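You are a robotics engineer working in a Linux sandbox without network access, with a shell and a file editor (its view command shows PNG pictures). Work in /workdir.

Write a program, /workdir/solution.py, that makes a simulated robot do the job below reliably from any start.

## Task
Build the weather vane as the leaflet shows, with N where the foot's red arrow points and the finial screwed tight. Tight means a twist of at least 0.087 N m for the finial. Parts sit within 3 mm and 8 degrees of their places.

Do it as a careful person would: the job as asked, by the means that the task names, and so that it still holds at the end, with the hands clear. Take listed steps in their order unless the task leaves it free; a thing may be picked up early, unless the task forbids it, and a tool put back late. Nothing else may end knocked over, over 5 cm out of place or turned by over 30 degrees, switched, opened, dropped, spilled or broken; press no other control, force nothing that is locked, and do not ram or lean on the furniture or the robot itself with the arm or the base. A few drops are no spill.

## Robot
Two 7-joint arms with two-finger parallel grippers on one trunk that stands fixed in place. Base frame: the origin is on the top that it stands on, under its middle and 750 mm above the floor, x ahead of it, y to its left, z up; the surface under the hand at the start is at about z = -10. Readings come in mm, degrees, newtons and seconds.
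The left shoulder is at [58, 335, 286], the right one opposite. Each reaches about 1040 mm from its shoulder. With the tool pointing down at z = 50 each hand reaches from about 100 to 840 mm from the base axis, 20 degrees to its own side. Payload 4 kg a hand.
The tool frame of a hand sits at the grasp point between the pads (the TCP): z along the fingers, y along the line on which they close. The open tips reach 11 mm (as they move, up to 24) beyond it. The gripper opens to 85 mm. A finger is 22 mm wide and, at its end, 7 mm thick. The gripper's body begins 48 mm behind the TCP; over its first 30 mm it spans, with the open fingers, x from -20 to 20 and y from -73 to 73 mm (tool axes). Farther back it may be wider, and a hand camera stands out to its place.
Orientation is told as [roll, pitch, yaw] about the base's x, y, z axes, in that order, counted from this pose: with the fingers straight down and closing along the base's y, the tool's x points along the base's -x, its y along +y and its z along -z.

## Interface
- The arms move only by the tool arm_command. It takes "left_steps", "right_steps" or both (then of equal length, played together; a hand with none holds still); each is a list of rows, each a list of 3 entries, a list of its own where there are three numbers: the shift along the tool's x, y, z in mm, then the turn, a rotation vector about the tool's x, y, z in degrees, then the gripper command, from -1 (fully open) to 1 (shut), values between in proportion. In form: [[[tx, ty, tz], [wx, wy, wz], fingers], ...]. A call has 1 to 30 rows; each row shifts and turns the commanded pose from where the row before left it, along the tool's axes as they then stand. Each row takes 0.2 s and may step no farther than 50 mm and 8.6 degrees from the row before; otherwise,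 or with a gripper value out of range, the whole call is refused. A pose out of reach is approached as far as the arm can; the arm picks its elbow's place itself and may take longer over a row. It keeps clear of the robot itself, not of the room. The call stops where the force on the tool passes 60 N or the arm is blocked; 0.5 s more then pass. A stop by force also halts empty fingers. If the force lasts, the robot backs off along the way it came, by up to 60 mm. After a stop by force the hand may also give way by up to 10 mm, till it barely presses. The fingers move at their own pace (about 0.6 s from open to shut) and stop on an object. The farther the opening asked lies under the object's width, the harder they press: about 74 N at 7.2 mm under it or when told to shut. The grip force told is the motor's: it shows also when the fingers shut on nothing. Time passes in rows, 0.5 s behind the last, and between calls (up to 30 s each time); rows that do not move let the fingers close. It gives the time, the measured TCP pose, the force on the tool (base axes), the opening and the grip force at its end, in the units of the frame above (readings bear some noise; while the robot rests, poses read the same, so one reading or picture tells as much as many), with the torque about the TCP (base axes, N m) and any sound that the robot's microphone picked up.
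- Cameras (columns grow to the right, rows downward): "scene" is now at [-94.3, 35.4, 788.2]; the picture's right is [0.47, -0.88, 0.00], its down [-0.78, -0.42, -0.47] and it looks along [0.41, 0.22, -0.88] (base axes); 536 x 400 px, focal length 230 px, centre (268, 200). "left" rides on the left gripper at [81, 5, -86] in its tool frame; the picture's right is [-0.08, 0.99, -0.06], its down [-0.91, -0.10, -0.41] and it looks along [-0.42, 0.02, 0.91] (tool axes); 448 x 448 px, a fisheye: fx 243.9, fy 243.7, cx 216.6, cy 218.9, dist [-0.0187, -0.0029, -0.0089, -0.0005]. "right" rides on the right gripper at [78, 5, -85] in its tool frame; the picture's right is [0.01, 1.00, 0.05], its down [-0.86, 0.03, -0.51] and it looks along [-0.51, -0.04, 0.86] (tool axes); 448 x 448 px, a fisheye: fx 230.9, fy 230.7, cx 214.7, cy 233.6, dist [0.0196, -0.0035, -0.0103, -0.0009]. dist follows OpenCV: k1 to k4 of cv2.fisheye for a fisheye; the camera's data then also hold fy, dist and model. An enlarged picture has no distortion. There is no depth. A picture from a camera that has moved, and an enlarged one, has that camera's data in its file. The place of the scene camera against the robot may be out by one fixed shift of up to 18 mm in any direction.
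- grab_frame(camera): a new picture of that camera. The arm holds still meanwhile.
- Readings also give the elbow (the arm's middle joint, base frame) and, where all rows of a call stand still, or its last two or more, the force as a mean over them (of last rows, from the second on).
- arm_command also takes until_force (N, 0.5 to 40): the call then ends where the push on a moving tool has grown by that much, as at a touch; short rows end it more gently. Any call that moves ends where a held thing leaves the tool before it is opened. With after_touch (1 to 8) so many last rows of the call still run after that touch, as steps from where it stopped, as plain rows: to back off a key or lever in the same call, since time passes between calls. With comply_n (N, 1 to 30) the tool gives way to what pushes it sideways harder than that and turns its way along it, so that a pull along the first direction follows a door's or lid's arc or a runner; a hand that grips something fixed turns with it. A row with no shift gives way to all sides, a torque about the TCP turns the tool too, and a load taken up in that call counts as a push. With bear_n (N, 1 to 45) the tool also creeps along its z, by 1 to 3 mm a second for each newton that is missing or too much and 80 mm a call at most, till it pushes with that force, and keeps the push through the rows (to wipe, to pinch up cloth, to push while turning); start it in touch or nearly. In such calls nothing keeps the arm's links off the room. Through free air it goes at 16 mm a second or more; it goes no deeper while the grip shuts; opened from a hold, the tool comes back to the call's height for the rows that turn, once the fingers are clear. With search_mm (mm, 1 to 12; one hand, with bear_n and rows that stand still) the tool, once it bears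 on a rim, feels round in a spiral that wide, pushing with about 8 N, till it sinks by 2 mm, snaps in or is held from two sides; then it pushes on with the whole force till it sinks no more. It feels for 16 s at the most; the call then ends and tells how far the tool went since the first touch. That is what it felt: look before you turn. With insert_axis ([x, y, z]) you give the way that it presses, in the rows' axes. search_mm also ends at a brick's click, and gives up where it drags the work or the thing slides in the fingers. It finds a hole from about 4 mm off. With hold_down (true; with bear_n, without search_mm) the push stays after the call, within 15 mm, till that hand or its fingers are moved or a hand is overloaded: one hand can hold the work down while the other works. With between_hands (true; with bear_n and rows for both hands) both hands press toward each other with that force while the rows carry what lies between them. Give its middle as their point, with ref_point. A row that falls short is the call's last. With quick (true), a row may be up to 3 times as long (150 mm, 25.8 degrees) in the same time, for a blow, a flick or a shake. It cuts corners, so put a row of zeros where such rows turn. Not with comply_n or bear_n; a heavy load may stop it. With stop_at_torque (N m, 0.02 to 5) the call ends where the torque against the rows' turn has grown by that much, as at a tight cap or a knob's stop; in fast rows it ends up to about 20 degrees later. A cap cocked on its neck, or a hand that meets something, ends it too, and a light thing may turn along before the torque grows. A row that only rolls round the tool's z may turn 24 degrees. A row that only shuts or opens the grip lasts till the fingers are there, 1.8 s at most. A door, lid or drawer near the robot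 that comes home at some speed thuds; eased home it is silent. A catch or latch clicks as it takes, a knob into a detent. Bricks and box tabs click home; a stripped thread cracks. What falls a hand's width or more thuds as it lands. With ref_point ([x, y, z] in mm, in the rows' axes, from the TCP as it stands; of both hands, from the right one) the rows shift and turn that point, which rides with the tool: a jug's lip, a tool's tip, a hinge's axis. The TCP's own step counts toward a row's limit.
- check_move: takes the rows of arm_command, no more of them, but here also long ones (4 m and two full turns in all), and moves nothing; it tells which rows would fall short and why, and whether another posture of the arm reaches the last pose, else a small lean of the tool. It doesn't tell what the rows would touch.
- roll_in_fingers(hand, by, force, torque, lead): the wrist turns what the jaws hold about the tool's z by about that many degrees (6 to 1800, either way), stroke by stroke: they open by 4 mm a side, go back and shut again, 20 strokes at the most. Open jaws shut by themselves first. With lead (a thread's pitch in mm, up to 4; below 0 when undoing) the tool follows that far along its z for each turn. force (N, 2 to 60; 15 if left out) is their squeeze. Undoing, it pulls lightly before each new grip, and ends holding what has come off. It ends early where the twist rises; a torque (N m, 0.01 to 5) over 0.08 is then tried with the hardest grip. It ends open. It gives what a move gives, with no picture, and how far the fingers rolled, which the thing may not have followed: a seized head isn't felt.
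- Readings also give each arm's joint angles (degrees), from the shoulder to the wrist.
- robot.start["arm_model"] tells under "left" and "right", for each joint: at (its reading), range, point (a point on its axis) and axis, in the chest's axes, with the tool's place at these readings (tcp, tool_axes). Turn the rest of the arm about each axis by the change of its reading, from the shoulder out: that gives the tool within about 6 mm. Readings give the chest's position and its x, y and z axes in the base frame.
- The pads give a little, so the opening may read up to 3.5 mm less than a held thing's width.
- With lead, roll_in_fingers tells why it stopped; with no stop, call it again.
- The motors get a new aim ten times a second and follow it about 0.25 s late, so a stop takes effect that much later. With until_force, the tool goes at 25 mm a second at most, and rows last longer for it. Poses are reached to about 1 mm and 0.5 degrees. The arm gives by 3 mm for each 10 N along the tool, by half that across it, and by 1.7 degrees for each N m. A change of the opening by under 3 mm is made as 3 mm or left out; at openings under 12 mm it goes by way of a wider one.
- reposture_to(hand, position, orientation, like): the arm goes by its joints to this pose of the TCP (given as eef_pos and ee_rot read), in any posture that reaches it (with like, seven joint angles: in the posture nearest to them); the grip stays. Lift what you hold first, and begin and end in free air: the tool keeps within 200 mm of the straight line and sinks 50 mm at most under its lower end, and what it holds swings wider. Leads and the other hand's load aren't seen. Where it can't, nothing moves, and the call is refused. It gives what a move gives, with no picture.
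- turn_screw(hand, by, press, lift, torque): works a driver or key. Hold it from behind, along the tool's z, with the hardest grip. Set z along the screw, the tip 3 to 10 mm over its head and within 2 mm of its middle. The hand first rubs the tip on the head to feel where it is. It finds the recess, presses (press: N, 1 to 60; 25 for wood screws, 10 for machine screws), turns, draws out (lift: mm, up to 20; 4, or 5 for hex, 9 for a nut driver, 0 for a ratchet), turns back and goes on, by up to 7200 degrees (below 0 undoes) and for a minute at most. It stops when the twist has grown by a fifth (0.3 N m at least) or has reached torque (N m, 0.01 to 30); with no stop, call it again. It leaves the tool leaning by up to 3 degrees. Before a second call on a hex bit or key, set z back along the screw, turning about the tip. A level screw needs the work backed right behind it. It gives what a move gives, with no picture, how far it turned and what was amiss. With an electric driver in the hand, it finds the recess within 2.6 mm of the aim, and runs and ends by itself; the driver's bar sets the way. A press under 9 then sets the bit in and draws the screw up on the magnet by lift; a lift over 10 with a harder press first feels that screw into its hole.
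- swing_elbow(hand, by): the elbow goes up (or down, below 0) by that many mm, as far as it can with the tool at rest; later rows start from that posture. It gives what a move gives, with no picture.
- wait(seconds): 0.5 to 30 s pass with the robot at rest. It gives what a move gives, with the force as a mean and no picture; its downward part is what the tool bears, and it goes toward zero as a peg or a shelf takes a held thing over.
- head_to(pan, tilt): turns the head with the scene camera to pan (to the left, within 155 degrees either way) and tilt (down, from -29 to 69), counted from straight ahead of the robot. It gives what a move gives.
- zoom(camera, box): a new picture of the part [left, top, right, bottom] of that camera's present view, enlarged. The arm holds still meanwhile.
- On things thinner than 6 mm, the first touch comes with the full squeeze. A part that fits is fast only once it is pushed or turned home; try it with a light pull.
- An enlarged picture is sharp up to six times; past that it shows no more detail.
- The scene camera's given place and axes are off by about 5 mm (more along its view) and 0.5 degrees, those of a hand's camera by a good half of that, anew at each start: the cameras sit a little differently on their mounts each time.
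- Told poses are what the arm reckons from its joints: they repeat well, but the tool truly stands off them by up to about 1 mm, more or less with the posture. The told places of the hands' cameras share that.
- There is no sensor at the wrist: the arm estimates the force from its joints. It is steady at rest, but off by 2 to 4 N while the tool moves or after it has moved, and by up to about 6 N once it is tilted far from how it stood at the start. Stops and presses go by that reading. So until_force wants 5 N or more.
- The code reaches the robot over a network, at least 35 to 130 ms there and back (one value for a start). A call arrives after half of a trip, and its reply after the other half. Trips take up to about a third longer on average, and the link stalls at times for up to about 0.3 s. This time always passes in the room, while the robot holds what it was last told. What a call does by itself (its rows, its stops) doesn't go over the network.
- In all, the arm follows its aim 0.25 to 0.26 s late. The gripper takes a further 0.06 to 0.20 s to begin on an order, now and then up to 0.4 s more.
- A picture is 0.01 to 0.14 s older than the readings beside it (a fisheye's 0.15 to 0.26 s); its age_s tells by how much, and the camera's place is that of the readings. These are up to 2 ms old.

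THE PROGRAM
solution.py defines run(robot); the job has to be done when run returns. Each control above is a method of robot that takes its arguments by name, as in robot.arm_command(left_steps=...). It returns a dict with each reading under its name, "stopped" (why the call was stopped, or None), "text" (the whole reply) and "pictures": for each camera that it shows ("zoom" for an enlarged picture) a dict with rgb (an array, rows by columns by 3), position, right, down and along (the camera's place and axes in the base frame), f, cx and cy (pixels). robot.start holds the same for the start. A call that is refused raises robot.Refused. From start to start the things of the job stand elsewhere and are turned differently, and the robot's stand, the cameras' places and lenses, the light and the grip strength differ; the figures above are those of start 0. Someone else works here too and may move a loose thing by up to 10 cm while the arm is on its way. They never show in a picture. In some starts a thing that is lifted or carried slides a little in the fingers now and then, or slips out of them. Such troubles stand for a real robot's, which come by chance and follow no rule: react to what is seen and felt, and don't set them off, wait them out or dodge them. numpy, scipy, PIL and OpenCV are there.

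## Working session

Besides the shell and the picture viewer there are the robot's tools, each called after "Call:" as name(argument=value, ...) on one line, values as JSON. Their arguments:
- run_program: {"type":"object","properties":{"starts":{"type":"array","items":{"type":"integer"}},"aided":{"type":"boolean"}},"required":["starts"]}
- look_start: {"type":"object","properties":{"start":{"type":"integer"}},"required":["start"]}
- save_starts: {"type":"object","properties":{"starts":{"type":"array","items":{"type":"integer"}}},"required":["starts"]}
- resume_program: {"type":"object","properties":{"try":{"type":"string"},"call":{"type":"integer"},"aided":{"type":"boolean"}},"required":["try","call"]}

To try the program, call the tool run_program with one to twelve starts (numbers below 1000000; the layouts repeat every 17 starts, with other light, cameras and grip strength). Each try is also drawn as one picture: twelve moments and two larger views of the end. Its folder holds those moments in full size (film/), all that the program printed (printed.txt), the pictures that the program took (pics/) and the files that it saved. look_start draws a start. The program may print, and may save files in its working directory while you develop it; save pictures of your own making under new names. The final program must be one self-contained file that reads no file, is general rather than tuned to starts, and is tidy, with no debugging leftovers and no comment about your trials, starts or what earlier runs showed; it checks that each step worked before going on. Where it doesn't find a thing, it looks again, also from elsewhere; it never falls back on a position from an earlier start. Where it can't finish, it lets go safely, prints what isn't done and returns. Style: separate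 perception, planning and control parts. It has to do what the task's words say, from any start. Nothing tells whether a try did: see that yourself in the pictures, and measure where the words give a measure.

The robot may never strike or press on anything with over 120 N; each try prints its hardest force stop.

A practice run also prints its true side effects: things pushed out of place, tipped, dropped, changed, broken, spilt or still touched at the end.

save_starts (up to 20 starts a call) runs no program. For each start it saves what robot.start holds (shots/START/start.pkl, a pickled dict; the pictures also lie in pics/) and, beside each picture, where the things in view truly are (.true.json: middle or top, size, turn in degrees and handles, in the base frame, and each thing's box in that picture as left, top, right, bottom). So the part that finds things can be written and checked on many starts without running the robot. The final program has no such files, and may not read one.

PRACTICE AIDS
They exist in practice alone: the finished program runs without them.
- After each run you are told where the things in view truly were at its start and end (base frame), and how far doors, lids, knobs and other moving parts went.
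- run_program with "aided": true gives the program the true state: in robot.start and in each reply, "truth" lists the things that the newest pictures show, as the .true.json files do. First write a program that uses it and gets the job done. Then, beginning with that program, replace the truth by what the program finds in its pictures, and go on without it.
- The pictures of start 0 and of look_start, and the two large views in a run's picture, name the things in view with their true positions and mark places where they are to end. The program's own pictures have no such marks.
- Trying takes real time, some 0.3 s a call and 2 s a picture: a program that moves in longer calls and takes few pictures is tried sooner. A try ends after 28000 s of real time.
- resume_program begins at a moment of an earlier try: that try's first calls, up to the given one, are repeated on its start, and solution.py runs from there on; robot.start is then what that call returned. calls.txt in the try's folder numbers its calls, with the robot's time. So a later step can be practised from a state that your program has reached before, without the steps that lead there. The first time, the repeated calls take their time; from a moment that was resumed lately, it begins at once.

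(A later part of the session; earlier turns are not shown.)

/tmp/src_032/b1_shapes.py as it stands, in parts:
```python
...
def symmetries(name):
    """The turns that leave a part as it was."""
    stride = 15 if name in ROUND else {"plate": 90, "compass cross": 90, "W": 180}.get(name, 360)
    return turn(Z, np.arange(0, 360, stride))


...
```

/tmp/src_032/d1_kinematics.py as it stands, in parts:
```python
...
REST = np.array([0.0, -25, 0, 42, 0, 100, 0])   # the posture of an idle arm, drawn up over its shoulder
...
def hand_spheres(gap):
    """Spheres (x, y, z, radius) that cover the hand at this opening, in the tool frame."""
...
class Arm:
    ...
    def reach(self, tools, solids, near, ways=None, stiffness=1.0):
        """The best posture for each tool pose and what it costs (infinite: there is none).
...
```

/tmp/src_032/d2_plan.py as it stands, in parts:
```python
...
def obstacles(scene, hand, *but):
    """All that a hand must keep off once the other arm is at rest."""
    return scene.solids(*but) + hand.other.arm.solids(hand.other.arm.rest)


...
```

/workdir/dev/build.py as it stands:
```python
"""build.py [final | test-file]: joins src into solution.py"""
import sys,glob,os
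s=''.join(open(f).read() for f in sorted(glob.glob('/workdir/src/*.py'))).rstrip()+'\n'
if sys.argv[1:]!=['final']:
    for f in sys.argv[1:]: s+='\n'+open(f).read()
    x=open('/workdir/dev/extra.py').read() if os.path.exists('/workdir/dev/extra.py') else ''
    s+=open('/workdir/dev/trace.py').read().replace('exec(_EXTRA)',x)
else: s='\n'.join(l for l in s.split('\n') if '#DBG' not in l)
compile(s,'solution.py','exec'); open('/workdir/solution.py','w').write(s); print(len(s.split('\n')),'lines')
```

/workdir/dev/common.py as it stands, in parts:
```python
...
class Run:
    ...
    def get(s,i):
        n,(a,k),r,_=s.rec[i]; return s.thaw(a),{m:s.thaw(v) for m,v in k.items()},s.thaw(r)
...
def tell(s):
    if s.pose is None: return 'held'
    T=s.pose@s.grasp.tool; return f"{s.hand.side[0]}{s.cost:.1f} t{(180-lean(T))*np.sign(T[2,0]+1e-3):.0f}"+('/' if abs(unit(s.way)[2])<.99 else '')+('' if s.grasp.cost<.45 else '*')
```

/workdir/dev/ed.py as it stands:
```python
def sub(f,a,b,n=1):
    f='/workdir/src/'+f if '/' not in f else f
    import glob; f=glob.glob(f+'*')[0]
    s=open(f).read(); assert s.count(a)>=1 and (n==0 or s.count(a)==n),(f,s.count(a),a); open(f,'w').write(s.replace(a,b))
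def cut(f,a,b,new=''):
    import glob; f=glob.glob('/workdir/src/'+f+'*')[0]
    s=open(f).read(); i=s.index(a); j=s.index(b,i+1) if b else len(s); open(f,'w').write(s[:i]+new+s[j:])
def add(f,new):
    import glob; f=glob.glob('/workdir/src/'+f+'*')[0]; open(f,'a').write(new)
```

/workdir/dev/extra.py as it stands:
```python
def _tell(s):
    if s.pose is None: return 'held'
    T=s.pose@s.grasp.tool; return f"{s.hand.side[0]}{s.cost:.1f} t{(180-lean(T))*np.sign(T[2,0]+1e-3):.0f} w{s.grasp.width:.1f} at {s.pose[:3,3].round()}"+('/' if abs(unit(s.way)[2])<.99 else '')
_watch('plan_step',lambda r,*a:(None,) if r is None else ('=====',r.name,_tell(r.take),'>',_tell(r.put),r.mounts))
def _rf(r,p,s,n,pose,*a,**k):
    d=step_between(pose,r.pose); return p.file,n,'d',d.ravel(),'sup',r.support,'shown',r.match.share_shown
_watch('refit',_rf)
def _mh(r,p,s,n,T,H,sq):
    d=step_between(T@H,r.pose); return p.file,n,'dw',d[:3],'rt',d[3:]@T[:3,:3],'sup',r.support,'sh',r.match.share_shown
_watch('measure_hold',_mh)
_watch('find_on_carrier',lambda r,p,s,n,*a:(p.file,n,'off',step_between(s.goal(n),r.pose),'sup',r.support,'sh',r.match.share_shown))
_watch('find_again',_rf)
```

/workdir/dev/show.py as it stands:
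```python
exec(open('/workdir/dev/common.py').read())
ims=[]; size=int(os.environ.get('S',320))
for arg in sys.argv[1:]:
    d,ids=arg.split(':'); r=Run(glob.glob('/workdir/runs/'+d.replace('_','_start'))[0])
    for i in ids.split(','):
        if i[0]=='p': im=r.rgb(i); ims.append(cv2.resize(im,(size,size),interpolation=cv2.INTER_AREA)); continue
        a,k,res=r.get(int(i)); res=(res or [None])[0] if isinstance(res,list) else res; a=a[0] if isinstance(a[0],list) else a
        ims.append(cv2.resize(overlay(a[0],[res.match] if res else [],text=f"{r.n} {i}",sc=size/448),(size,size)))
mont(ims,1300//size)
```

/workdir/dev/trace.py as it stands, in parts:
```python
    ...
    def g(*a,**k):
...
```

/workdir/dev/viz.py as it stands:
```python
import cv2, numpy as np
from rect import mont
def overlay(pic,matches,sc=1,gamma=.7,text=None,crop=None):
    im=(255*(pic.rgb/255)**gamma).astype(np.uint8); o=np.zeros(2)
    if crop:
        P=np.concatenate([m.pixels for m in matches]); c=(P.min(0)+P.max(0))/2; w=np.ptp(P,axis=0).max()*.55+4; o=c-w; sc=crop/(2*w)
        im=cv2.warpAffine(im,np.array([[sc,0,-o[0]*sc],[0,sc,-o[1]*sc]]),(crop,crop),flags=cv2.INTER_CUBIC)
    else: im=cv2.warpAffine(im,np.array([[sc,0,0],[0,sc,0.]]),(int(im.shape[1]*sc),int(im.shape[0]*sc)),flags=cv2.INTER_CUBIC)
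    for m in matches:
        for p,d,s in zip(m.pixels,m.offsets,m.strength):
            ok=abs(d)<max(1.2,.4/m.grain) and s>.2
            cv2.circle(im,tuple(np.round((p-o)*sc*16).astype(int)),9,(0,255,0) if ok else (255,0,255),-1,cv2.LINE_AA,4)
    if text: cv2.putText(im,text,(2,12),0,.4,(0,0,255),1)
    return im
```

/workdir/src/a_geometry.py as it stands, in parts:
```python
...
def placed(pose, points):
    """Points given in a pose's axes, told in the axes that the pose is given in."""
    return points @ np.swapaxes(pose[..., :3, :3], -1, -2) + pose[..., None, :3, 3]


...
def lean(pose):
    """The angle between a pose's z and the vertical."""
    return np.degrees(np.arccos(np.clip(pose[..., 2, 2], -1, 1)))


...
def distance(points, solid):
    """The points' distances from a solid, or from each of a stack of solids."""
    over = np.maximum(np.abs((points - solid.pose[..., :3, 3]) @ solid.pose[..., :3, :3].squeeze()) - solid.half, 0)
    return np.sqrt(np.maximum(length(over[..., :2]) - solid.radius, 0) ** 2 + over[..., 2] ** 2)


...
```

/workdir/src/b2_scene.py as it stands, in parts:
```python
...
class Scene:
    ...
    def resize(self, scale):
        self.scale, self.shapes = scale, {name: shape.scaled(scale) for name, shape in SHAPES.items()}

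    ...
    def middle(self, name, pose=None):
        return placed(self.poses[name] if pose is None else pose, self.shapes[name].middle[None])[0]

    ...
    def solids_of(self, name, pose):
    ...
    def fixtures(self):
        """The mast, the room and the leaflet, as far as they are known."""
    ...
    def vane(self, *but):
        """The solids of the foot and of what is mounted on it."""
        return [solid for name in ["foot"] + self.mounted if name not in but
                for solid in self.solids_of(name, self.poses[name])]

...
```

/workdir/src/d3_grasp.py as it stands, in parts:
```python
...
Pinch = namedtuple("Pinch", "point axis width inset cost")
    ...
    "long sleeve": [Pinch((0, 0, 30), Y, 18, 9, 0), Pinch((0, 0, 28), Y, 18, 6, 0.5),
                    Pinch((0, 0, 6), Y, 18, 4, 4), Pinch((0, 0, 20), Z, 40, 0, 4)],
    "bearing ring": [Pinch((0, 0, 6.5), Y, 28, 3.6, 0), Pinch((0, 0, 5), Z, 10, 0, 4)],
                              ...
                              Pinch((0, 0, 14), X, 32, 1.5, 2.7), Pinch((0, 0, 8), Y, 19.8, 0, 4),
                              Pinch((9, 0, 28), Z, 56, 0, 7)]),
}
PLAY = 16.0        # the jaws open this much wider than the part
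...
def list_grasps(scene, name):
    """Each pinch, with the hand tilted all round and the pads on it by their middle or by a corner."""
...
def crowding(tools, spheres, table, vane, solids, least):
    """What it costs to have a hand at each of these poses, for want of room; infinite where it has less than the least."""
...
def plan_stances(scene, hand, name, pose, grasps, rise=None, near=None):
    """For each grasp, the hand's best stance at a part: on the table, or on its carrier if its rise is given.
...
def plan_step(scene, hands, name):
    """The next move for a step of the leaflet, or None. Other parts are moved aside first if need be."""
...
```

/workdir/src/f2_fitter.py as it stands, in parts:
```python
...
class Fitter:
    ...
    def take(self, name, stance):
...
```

```bash
cd /workdir && for s in 171 173 176 177 181 182; do echo "=== $s"; dev/ld 034_start$s 2000 | grep -E "DROP|cross_check|plan_step|SETBACK|find_again|sup 0.[789]" | head -22; done
```

```text
=== 171
[901] =====DROP fish vane [378.5 205.8 241.3] 25.08
[903] SETBACK dropped on purpose
[977] identify#562 p339 [121.9 181.1 -5.6] finial [116.3 196.1 13. ] yaw 49.35 lean 109.16 sup 0.87 sh 1.00
[1000] identify#603 p360 [121.3 182.3 -5.6] finial [116.8 196.5 13. ] yaw 49.85 lean 109.09 sup 0.76 sh 0.90
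[1003] identify#609 p363 [376.5 166.9 -5.6] fish vane [415.6 177. -5.6] yaw -139.34 lean 0.00 sup 0.70 sh 0.89
[1004] identify#611 p364 [409.1 197.9 -5.6] fish vane [409.9 172.2 -5.6] yaw -139.33 lean 0.00 sup 0.72 sh 0.89
[1005] identify#613 p365 [441.8 228.9 -5.6] fish vane [413.7 175.6 -1.5] yaw -139.50 lean 3.25 sup 0.71 sh 0.90
[1022] identify#636 p377 [ 99.1 188.4 -5.6] finial [115.9 194.8 13. ] yaw 49.48 lean 109.03 sup 0.83 sh 1.00
[1034] plan_step#656 None
[1034] SETBACK it is out of sight or out of reach
[1075] identify#691 p410 [120.1 178.4 -5.6] finial [117.2 195.6 12.9] yaw 50.76 lean 108.79 sup 0.78 sh 1.00
[1099] identify#734 p432 [118.5 180.9 -5.6] finial [118.7 195.1 13. ] yaw 49.93 lean 109.15 sup 0.90 sh 1.00
[1194] plan_step#903 None
[1194] SETBACK it is out of sight or out of reach
[1330] plan_step#1110 None
[1330] SETBACK it is out of sight or out of reach
[1368] identify#1147 p652 [ 66.8 206.3 -5.6] finial [116.4 196. 13. ] yaw 49.71 lean 109.10 sup 0.91 sh 1.00
[1394] identify#1193 p676 [121.7 181.8 -5.6] finial [116.3 197.4 13. ] yaw 49.51 lean 109.04 sup 0.89 sh 1.00
[1414] cross_check#1225 p692 p678 None
[1421] identify#1233 p697 [117.3 183.5 -5.6] finial [116.1 198. 13. ] yaw 49.75 lean 109.00 sup 0.88 sh 1.00
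[1488] plan_step#1354 None
[1488] SETBACK it is out of sight or out of reach
=== 173
[328] =====DROP compass cross [374. 340.9 279.2] 95.70
[330] SETBACK dropped on purpose
[337] identify#183 p118 [ 83.3 240.4 -6.6] finial [ 82.6 232.5 10.9] yaw -34.91 lean 109.05 sup 0.91 sh 1.00
[359] identify#222 p138 [149.2 111.1 -6.6] fish vane [151.1 77.6 -6.6] yaw -68.99 lean 0.00 sup 0.92 sh 0.52
[360] identify#224 p139 [ 90.7 238.6 -6.6] finial [ 82.1 232.7 10.9] yaw -34.94 lean 109.06 sup 0.90 sh 1.00
[383] identify#265 p160 [154.9 96.1 -6.6] fish vane [151.4 77.7 -6.6] yaw -69.04 lean 0.00 sup 0.89 sh 0.84
[408] identify#310 p183 [175.8 58.9 -6.6] fish vane [151.3 77.7 -6.6] yaw -69.11 lean 0.00 sup 0.80 sh 0.84
[409] identify#312 p184 [ 79.8 -115.1 -6.6] E [ 52.3 -115.9 -6.6] yaw -169.28 lean 0.00 sup 0.91 sh 0.91
[412] identify#318 p187 [-11.7 73.9 -6.6] long sleeve [-30.6 74.7 -6.6] yaw 0.00 lean 0.00 sup 0.85 sh 0.85
[432] identify#353 p205 [361.5 155.9 -6.6] W [346.6 167.4 -6.6] yaw 30.36 lean 0.00 sup 0.87 sh 1.00
[436] identify#361 p209 [323.6 201.3 -6.6] W [346.9 167.2 -6.6] yaw 30.08 lean 0.00 sup 0.76 sh 1.00
[454] identify#391 p224 [342.2 192.3 -6.6] W [346.7 167.7 -6.6] yaw -150.00 lean 0.00 sup 0.84 sh 1.00
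[458] identify#393 p226 [171. 56.5 -6.6] fish vane [151. 77. -6.6] yaw -69.13 lean 0.00 sup 0.77 sh 1.00
[461] identify#399 p229 [323.6 201.3 -6.6] W [346.2 167. -6.6] yaw 30.40 lean 0.00 sup 0.85 sh 1.00
[475] identify#423 p241 [133.7 83.9 -6.6] fish vane [151.4 77.3 -6.6] yaw -69.13 lean 0.00 sup 0.89 sh 1.00
[475] plan_step#424 None
[475] SETBACK it is out of sight or out of reach
[482] identify#428 p244 [148.9 108.4 -6.6] fish vane [151.4 77.4 -6.6] yaw -68.99 lean 0.00 sup 0.92 sh 0.50
[506] identify#471 p266 [168. 61.2 -6.6] fish vane [151.5 77.3 -6.6] yaw -69.18 lean 0.00 sup 0.90 sh 0.79
[510] identify#479 p270 [360. 152.7 -6.6] W [346.9 167.7 -6.6] yaw 30.15 lean 0.00 sup 0.90 sh 1.00
[531] identify#515 p288 [342.5 192.4 -6.6] W [346.5 167.6 -6.6] yaw 30.50 lean 0.00 sup 0.83 sh 1.00
[540] identify#527 p295 [357.5 162. -6.6] W [347. 167.5 -6.6] yaw -149.86 lean 0.00 sup 0.95 sh 1.00
=== 176
[719] =====DROP long sleeve [289.3 2.2 253.4] 38.71
[721] SETBACK dropped on purpose
[749] identify#325 p212 [304.5 66.6 -8.9] long sleeve [295.7 24.4 5.2] yaw -66.20 lean 90.51 sup 0.88 sh 0.79
[752] identify#327 p213 [282.9 45.4 -8.9] long sleeve [295.9 23.4 8.8] yaw -105.87 lean 93.03 sup 0.95 sh 1.00
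[752] cross_check#328 p213 p212 long sleeve [295.4 23.6 8.2] yaw -104.64 lean 90.80 sup 0.94 sh 1.00
[752] plan_step#329 None
[752] SETBACK it is out of sight or out of reach
[756] identify#331 p215 [ 249.3 -374.9 -8.9] fish vane [ 233.2 -375.4 -8.9] yaw -95.24 lean 0.00 sup 0.70 sh 0.85
[758] identify#335 p217 [294.3 64.6 -8.9] long sleeve [290.1 65.8 3.8] yaw -76.60 lean 86.85 sup 0.92 sh 0.90
[761] identify#337 p218 [282.3 41.5 -8.9] long sleeve [292.5 22.2 4.6] yaw 79.94 lean 85.98 sup 0.90 sh 0.94
[761] cross_check#338 p218 p217 long sleeve [291.5 64.9 8.3] yaw 128.37 lean 90.57 sup 0.89 sh 1.00
[761] plan_step#339 None
[761] SETBACK it is out of sight or out of reach
[765] identify#341 p220 [ 250.8 -363.5 -8.9] fish vane [ 233.7 -375.5 -8.9] yaw -95.19 lean 0.00 sup 0.84 sh 1.00
[769] identify#349 p224 [ 150.3 -405.5 -8.9] finial [ 148.9 -420.9 9.6] yaw -40.49 lean 109.02 sup 0.81 sh 1.00
[774] identify#359 p229 [316.1 30.1 -8.9] long sleeve [289.4 65.6 0.5] yaw -74.98 lean 89.97 sup 0.88 sh 0.76
[777] cross_check#362 p230 p229 long sleeve [291.4 65.3 7.7] yaw -126.37 lean 89.45 sup 0.91 sh 1.00
[777] plan_step#363 None
[777] SETBACK it is out of sight or out of reach
[783] identify#369 p234 [ 249.8 -381.9 -8.9] fish vane [ 233.8 -375.2 -8.9] yaw -95.18 lean 0.00 sup 0.83 sh 1.00
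[787] identify#377 p238 [300.8 62.1 -8.9] long sleeve [290.7 64.8 5.9] yaw 113.41 lean 92.34 sup 0.92 sh 1.00
[790] identify#379 p239 [287.1 34.7 -8.9] long sleeve [290.1 64.1 5.1] yaw -88.54 lean 85.87 sup 0.78 sh 1.00
=== 177
[660] =====DROP W [230.2 334.2 165.1] 48.74
[662] SETBACK dropped on purpose
[669] identify#318 p203 [219.5 360.3 -5.5] W [228.9 335.7 -5.5] yaw -100.98 lean 0.00 sup 0.81 sh 0.88
[676] identify#320 p204 [203.3 326.9 -5.5] W [229.6 334. 0.2] yaw 80.25 lean 1.14 sup 0.75 sh 0.92
[676] cross_check#321 p204 p203 W [231.2 335. 2.3] yaw 79.45 lean 0.36 sup 0.89 sh 0.93
[676] plan_step#322 None
[676] SETBACK it is out of sight or out of reach
[685] identify#334 p211 [249.8 242.7 -5.5] W [263. 292.4 10.4] yaw 47.79 lean 79.27 sup 0.73 sh 0.59
[687] identify#338 p213 [245.8 332.7 -5.5] W [230.1 334.5 -1. ] yaw 79.32 lean 0.45 sup 0.81 sh 0.90
[690] identify#340 p214 [200.9 346. -5.5] W [230.9 335.7 1.1] yaw 78.42 lean 1.24 sup 0.87 sh 0.91
[690] cross_check#341 p214 p213 W [231.6 335. 2.6] yaw 79.15 lean 0.53 sup 0.90 sh 1.00
[690] plan_step#342 None
[690] SETBACK it is out of sight or out of reach
[697] identify#350 p219 [249.8 242.7 -5.5] W [263. 290.1 11.8] yaw 41.62 lean 81.28 sup 0.78 sh 0.65
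[699] identify#354 p221 [245.8 332.7 -5.5] W [230.9 334.6 -0.9] yaw 79.35 lean 1.17 sup 0.78 sh 0.89
[700] identify#356 p222 [200.8 330.7 -5.5] W [230.5 334.7 -0.6] yaw 79.16 lean 0.54 sup 0.75 sh 0.90
[715] identify#380 p234 [249.5 319.1 -5.5] W [233.1 332.6 -1. ] yaw 78.34 lean 0.72 sup 0.78 sh 0.71
[715] cross_check#381 p234 p221 W [231.3 334.7 3.2] yaw 79.20 lean 0.24 sup 0.88 sh 0.72
[715] plan_step#382 None
[715] SETBACK it is out of sight or out of reach
[721] identify#388 p238 [302.2 -96.3 -5.5] finial [ 292.4 -112.6 12.5] yaw -61.64 lean 108.93 sup 0.84 sh 1.00
[722] identify#390 p239 [ 44.2 466.2 -5.5] copper ball [ 23.1 465.5 -5.5] yaw 0.00 lean 0.00 sup 0.81 sh 1.00
=== 181
[664] =====DROP copper ball [294.2 24.6 228. ] 57.51
[666] SETBACK dropped on purpose
[742] identify#355 p221 [287.5 54. -1.4] copper ball [322.7 43.4 17.3] yaw -155.71 lean 89.70 sup 0.78 sh 0.77
[786] identify#417 p254 [341.4 5.1 -1.4] copper ball [367.6 -16.1 23. ] yaw 80.41 lean 99.96 sup 0.80 sh 0.69
[803] identify#429 p262 [ 300.2 -121.9 -1.4] copper ball [ 302.4 -139.4 9.2] yaw -0.69 lean 59.28 sup 0.70 sh 0.74
[810] identify#443 p269 [249.3 -35.3 -1.4] copper ball [221.8 -60.1 19.7] yaw -94.54 lean 98.48 sup 0.77 sh 0.73
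[839] identify#470 p285 [ 323.6 -229.6 -1.4] fish vane [ 375.6 -198. -1.4] yaw -160.88 lean 0.00 sup 0.86 sh 0.66
[841] identify#474 p287 [ 169.1 -430.6 -1.4] finial [ 146.7 -433.4 17. ] yaw 138.70 lean 108.80 sup 0.95 sh 1.00
[895] plan_step#553 None
[895] SETBACK it is out of sight or out of reach
[970] identify#648 p380 [ 168.5 -433.1 -1.4] finial [ 146. -433.3 16.9] yaw 139.09 lean 108.68 sup 0.89 sh 1.00
[1002] identify#691 p403 [ 163.3 -431.2 -1.4] finial [ 146.7 -433.1 17. ] yaw 137.83 lean 108.75 sup 0.88 sh 1.00
[1024] identify#730 p423 [ 294.9 -117.4 -1.4] copper ball [ 297.4 -136.3 15. ] yaw -18.08 lean 61.06 sup 0.86 sh 0.73
[1042] identify#751 p435 [296.5 7.4 -1.4] copper ball [298.9 37.8 16.8] yaw -168.87 lean 74.19 sup 0.91 sh 0.72
[1050] plan_step#755 None
[1050] SETBACK it is out of sight or out of reach
[1078] identify#794 p458 [ 153.7 -446.8 -1.4] finial [ 147. -432.3 16.9] yaw 138.51 lean 108.57 sup 0.97 sh 1.00
[1089] identify#805 p465 [336.9 -84.7 -1.4] copper ball [356.8 -80.2 14.4] yaw -65.57 lean 64.49 sup 0.75 sh 0.73
[1092] identify#811 p468 [296.5 7.4 -1.4] copper ball [295.9 37.5 12.4] yaw -168.22 lean 72.09 sup 0.92 sh 0.73
[1108] identify#818 p473 [ 433. -191.6 -1.4] fish vane [ 375.5 -198.7 -1.4] yaw -160.93 lean 0.00 sup 0.73 sh 0.68
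[1131] identify#860 p494 [ 373.3 -180.2 -1.4] fish vane [ 375.5 -198.9 -1.4] yaw -160.89 lean 0.00 sup 0.92 sh 1.00
[1150] identify#869 p501 [ 165.5 -430.4 -1.4] finial [ 145.7 -433.7 17. ] yaw 138.02 lean 108.82 sup 0.85 sh 1.00
=== 182
[999] =====DROP E [ 244. -263. 136.7] 155.55
[1001] SETBACK dropped on purpose
[1005] identify#828 p466 [ 213.8 -231.7 -8.6] fish vane [ 174.3 -200.5 -8.6] yaw 7.59 lean 0.00 sup 0.84 sh 0.80
[1006] identify#830 p467 [ 186.8 -230.2 -8.6] fish vane [ 174.2 -200.5 -8.6] yaw 7.58 lean 0.00 sup 0.80 sh 1.00
[1024] identify#861 p483 [ 208.1 -232.5 -8.6] fish vane [ 174.9 -200.3 -8.6] yaw 7.63 lean 0.00 sup 0.81 sh 0.91
[1028] identify#869 p487 [ 92.6 255. -8.6] long sleeve [123.3 229.2 -8.6] yaw 0.00 lean 0.00 sup 0.79 sh 1.00
[1049] identify#904 p505 [ 214. -234.9 -8.6] fish vane [ 173.9 -200. -8.6] yaw 7.78 lean 0.00 sup 0.82 sh 0.87
[1074] identify#949 p528 [ 194.3 -231.5 -8.6] fish vane [ 174.7 -200.9 -8.6] yaw 7.77 lean 0.00 sup 0.81 sh 0.98
[1075] identify#951 p529 [ 233.3 -231.5 -8.6] fish vane [ 174.4 -200.9 -8.6] yaw 7.74 lean 0.00 sup 0.82 sh 0.89
[1103] plan_step#1001 None
[1103] SETBACK it is out of sight or out of reach
[1128] identify#1039 p574 [ 198.2 -207.2 -8.6] fish vane [ 173.5 -200. -8.6] yaw 7.83 lean 0.00 sup 0.86 sh 1.00
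[1135] identify#1041 p576 [ 196.3 -228.6 -8.6] fish vane [ 174.8 -200.6 -8.6] yaw 7.50 lean 0.00 sup 0.86 sh 1.00
[1155] identify#1076 p594 [ 191.4 -232.4 -8.6] fish vane [ 175.3 -200.7 -8.6] yaw 7.58 lean 0.00 sup 0.76 sh 1.00
[1177] identify#1116 p614 [ 159.8 -213.3 -8.6] fish vane [ 175.1 -200.4 -8.6] yaw 7.55 lean 0.00 sup 0.86 sh 1.00
[1191] plan_step#1140 None
[1191] SETBACK it is out of sight or out of reach
[1195] identify#1142 p628 [ 217.3 -234.3 -8.6] fish vane [ 174.6 -200.6 -8.6] yaw 7.50 lean 0.00 sup 0.82 sh 0.83
[1296] identify#1320 p719 [ 197.1 -239.4 -8.6] fish vane [ 174.9 -200.5 -8.6] yaw 7.62 lean 0.00 sup 0.89 sh 1.00
[1301] identify#1322 p721 [ 193.8 -230.9 -8.6] fish vane [ 174.2 -200.4 -8.6] yaw 7.49 lean 0.00 sup 0.87 sh 0.93
[1315] identify#1345 p733 [ 192.7 -231. -8.6] fish vane [ 175. -201. -8.6] yaw 7.52 lean 0.00 sup 0.84 sh 1.00
[1332] plan_step#1381 None
```

```bash
cd /workdir && ls runs/034_start171/film/ && python3 - <<'E'
import glob,cv2,numpy as np
ims=[]
for s in (171,173,176,177,181,182):
    f=sorted(glob.glob(f'runs/034_start{s}/film/*'))
    im=cv2.imread(f[-2]); print(f[-2],im.shape); ims.append(cv2.resize(im,(520,390),interpolation=cv2.INTER_AREA))
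cv2.imwrite('/tmp/m.png',np.vstack([np.hstack(ims[:3]),np.hstack(ims[3:])]))
E
```

```text
00_0s.png
01_50s.png
02_130s.png
03_205s.png
04_453s.png
05_702s.png
06_991s.png
07_1232s.png
08_1683s.png
09_2074s.png
10_2689s.png
11_2848s.png
runs/034_start171/film/10_2689s.png (400, 640, 3)
runs/034_start173/film/10_1288s.png (400, 640, 3)
runs/034_start176/film/10_1289s.png (400, 640, 3)
runs/034_start177/film/10_1344s.png (400, 640, 3)
runs/034_start181/film/10_2153s.png (400, 640, 3)
runs/034_start182/film/10_2077s.png (400, 640, 3)
```

```bash
cd /workdir && grep -E "identify.*\[ ?(3[2-9][0-9]|4[0-3][0-9])\.[0-9]* +(2[7-9][0-9]|3[0-9][0-9])" runs/034_start173/log.txt | head -8 | cut -c1-150; python3 dev/show.py 034_171:609,611 034_176:325 034_177:318 034_181:751,429 034_182:828,830
```

```text
[271 t524 r636] identify#138 1.0s p93 [355.1 296.9 -6.6] None
[272 t524 r639] identify#140 1.6s p94 [323.1 328.6 -6.6] None
[334 t648 r776] identify#177 1.8s p115 [429.8 286.9 -6.6] None
[344 t648 r808] identify#197 1.2s p125 [355.1 296.9 -6.6] None
[345 t648 r811] identify#199 2.3s p126 [323.1 328.6 -6.6] None
[358 t672 r837] identify#220 1.2s p137 [371.2 319.6 -6.6] None
[367 t672 r865] identify#238 2.5s p146 [355.1 296.9 -6.6] None
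[368 t672 r869] identify#240 2.0s p147 [323.1 328.6 -6.6] None
```

View /tmp/m.png

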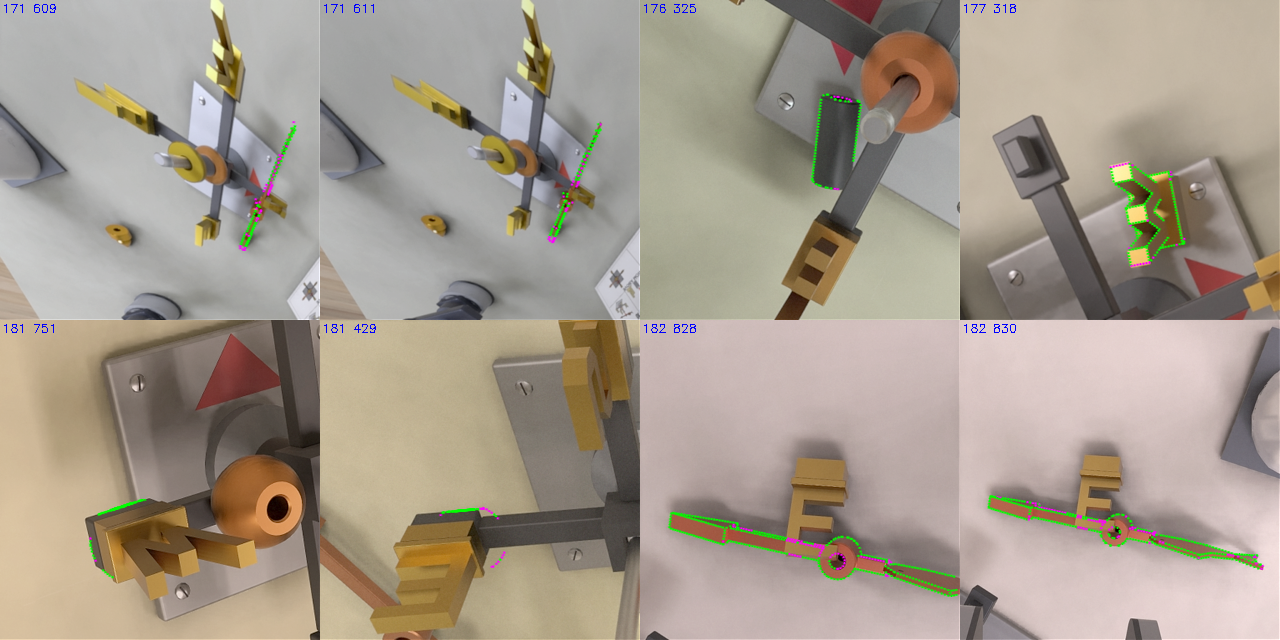

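```bash
cd /workdir && cat dev/rej.py | head -40; python3 dev/show.py 034_179:158,216 034_186:154,170 034_184:386,384 034_175:435,437
```

```text
exec(open('/workdir/dev/common.py').read())
ims=[]
for d in sorted(glob.glob(f'/workdir/runs/{sys.argv[1]}*')):
    r=Run(d); seen=set()
    for i in r.all('refit'):
        res=r.rec[i][2]['NT'][1]
        if res[2]<float(sys.argv[2]) and 'covers' not in r.rec[i][1][1] and res[0] not in seen:
            a,k,res=r.get(i); seen.add(res.name)
            print(r.n,i,res.name,a[0].file,round(res.support,2),round(res.match.share_shown,2),step_between(a[3],res.pose))
            ims.append(overlay(a[0],[res.match],crop=320,text=f"{r.n} {i}") if len(res.match.points) else cv2.resize(a[0].rgb.astype(np.uint8),(320,320)))
mont(ims,4)
```

View /tmp/m.png

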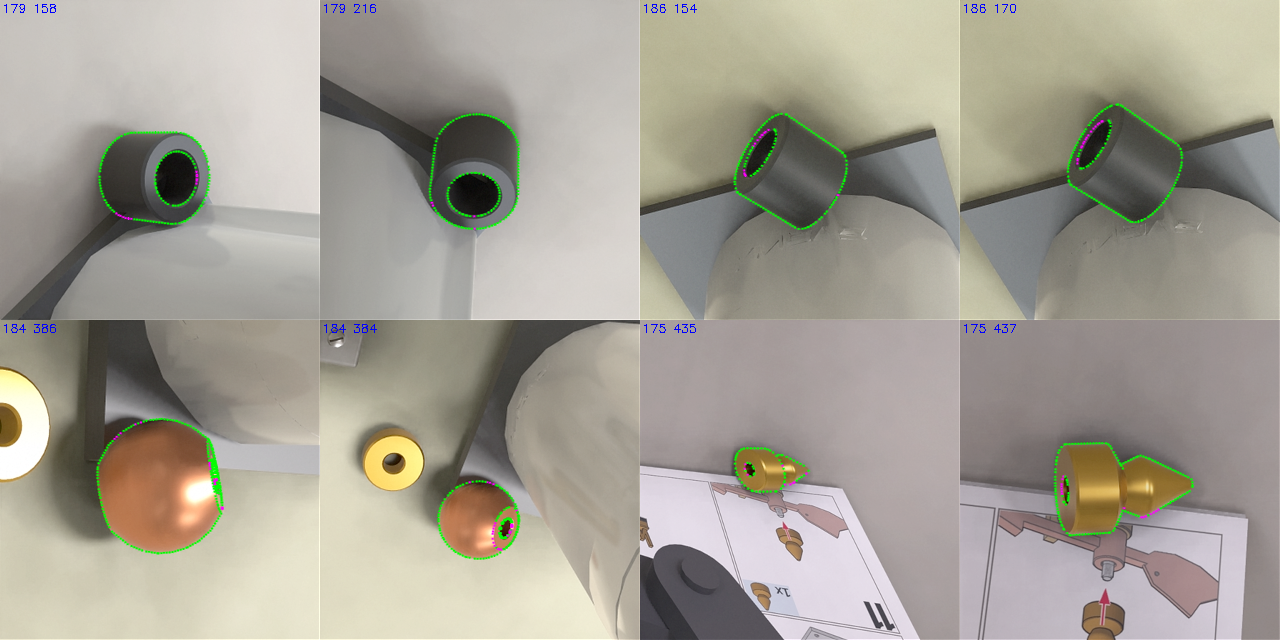

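```bash
cd /workdir && cat > dev/why.py <<'E'
"""why.py RUN_START:rec ... : which test kills the stances at a part"""
exec(open('/workdir/dev/common.py').read())
for arg in sys.argv[1:]:
    d,i=arg.split(':'); r=Run(glob.glob('/workdir/runs/'+d.replace('_','_start'))[0]); (sc,hands,name),k,res=r.get(int(i))
    hands[0].other,hands[1].other=hands[::-1]
    pose=sc.poses[name]; grasps=list_grasps(sc,name); print('==',arg,name,sc.middle(name),'lean',round(lean(pose)))
    for hand in hands:
        poses=pose@symmetries(name); tools=np.concatenate([poses@g.tool for g in grasps]); W=np.repeat([g.width for g in grasps],len(poses))
        ok=(np.abs(tools[:,2,1])<=.35)&(tools[:,2,2]<=.05); out=[('tilt',ok.sum())]
        groups={'table':None,'vane':sc.vane(name),'fix':sc.fixtures(),'loose':[s for n in sc.poses if n not in (name,'foot',*sc.mounted) for s in sc.solids_of(n,sc.poses[n])],'col':[h.arm.column[0] for h in hands],'arm':hand.other.arm.solids(REST)[2:],'plate':[h.arm.column[1] for h in hands]}
        for gname,solids in groups.items():
            for w in set(W):
                for gap in (w+PLAY,w+2):
                    j=np.flatnonzero(ok&(W==w))
                    ok[j]=np.isfinite(crowding(tools[j],hand_spheres(round(gap)),sc.table,solids if gname=='vane' else [],solids if gname not in('vane','table') else [],1.2))
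            out.append((gname,ok.sum()))
        p,c=hand.arm.reach(tools[ok],obstacles(sc,hand,name),hand.posture); out.append(('reach',np.isfinite(c).sum()))
        st=plan_stances(sc,hand,name,pose,grasps); out.append(('stances',sum(np.isfinite(s.cost) for s in st)))
        print(hand.side,' '.join(f'{a}:{b}' for a,b in out),round(min(s.cost for s in st),1))
    if os.environ.get('P'):
        m=plan_step(sc,hands,name); print('   plan',m and (m.name,tell(m.take),m.take.grasp.width.round(),tell(m.put),m.mounts))
E
python3 dev/why.py 034_179:160 034_186:156 034_184:388 034_175:439 034_176:329 034_177:322
```

```text
== 034_179:160 short sleeve [ 29.38 278.35   4.57] lean 0
left tilt:3024 table:1440 vane:1418 fix:1394 loose:1394 col:10 arm:10 plate:0 reach:0 stances:0 inf
right tilt:3024 table:1440 vane:1418 fix:1394 loose:1394 col:10 arm:10 plate:0 reach:0 stances:0 inf
== 034_186:156 short sleeve [122.4  325.35  10.09] lean 89
left tilt:2220 table:1010 vane:1010 fix:1010 loose:988 col:1 arm:1 plate:0 reach:0 stances:0 inf
right tilt:2220 table:1010 vane:1010 fix:1010 loose:988 col:1 arm:1 plate:0 reach:0 stances:0 inf
== 034_184:388 copper ball [ 99.95 389.85  10.21] lean 44
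left tilt:498 table:217 vane:188 fix:188 loose:188 col:16 arm:16 plate:4 reach:0 stances:0 inf
right tilt:498 table:217 vane:188 fix:188 loose:188 col:16 arm:16 plate:4 reach:0 stances:0 inf
== 034_175:439 finial [478.49 136.64   2.88] lean 107
left tilt:756 table:341 vane:341 fix:0 loose:0 col:0 arm:0 plate:0 reach:0 stances:0 inf
right tilt:756 table:341 vane:341 fix:0 loose:0 col:0 arm:0 plate:0 reach:0 stances:0 inf
== 034_176:329 long sleeve [293.33  44.5    7.96] lean 91
left tilt:2622 table:1401 vane:0 fix:0 loose:0 col:0 arm:0 plate:0 reach:0 stances:0 inf
right tilt:2622 table:1401 vane:0 fix:0 loose:0 col:0 arm:0 plate:0 reach:0 stances:0 inf
== 034_177:322 W [231.15 334.97  30.88] lean 0
left tilt:800 table:508 vane:0 fix:0 loose:0 col:0 arm:0 plate:0 reach:0 stances:0 inf
right tilt:800 table:508 vane:0 fix:0 loose:0 col:0 arm:0 plate:0 reach:0 stances:0 inf
```

```bash
cd /workdir && python3 - <<'E'
import sys; sys.path.insert(0,'dev')
from ed import *
sub('d3','''                    Pinch((0, 0, 6), Y, 18, 4, 4), Pinch((0, 0, 20), Z, 40, 0, 4)],''','''                    Pinch((0, 0, 6), Y, 18, 3.5, 4), Pinch((0, 0, 34), Y, 18, 3.5, 4), Pinch((0, 0, 20), Z, 40, 0, 4)],''')
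sub('d3','''                              Pinch((9, 0, 28), Z, 56, 0, 7)]),''','''                              Pinch((9, 0, 28), Z, 56, 0, 7),
                              Pinch((13, 0, 52), Y, 8, 7, 12), Pinch((-13, 0, 52), Y, 8, 7, 12)]),''')
E
time P=1 python3 dev/why.py 034_176:329 034_177:322; python3 dev/build.py
```

```text
== 034_176:329 long sleeve [293.33  44.5    7.96] lean 91
left tilt:3000 table:1600 vane:0 fix:0 loose:0 col:0 arm:0 plate:0 reach:0 stances:0 inf
right tilt:3000 table:1600 vane:0 fix:0 loose:0 col:0 arm:0 plate:0 reach:0 stances:0 inf
   plan None
== 034_177:322 W [231.15 334.97  30.88] lean 0
left tilt:1304 table:924 vane:46 fix:46 loose:46 col:46 arm:46 plate:46 reach:24 stances:24 16.4
right tilt:1304 table:924 vane:46 fix:46 loose:46 col:46 arm:46 plate:46 reach:4 stances:4 15.6
   plan ('W', 'r17.7 t0*', np.float64(8.0), 'r15.0 t0*', True)
2092 lines
real	0m25.342s
user	0m25.191s
sys	0m0.159s
```

```bash
cd /workdir && python3 - <<'E'
exec(open('/workdir/dev/common.py').read())
r=Run('/workdir/runs/034_start176'); (sc,hands,name),k,res=r.get(329)
pose=sc.poses[name]; grasps=list_grasps(sc,name); poses=pose@symmetries(name)
rows=[]
vane=sc.vane(name); names=[n for n in ['foot']+sc.mounted for s in sc.solids_of(n,sc.poses[n])]
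for g in grasps:
    for T in poses@g.tool:
        if abs(T[2,1])>.35 or T[2,2]>.05: continue
        sp=hand_spheres(round(g.width+PLAY)); c=placed(T,sp[:,:3])
        D=np.array([distance(c,s)-sp[:,3] for s in vane]+[c[:,2]-sp[:,3]-sc.table]); i,j=np.unravel_index(D.argmin(),D.shape)
        rows.append((D.min(),(names+['table'])[i],i,sp[j],round(180-lean(T)),g.cost))
for x in sorted(rows,key=lambda x:-x[0])[:8]: print(x)
E
```

```text
(np.float64(2.0008109718163336), 'compass cross', np.int64(14), array([  8.  ,  30.5 , -18.56,  12.  ]), 64, 4.375)
(np.float64(1.2000729761137645), 'W', np.int64(23), array([  8.,   8., -60.,  13.]), 64, 0.75)
(np.float64(0.6000073662136618), 'compass cross', np.int64(11), array([  5.  , -51.  , -30.48,  12.  ]), 63, 4.0)
(np.float64(0.6000073662136582), 'compass cross', np.int64(11), array([  5.  , -51.  , -30.48,  12.  ]), 63, 4.0)
(np.float64(0.6000073662136547), 'compass cross', np.int64(11), array([  5.  , -51.  , -30.48,  12.  ]), 63, 4.0)
(np.float64(0.6000073662136547), 'compass cross', np.int64(11), array([  5.  , -51.  , -30.48,  12.  ]), 63, 4.0)
(np.float64(0.6000073662136547), 'compass cross', np.int64(11), array([  5.  , -51.  , -30.48,  12.  ]), 63, 4.0)
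(np.float64(0.6000073662136476), 'compass cross', np.int64(11), array([  5.  , -51.  , -30.48,  12.  ]), 63, 4.0)
```

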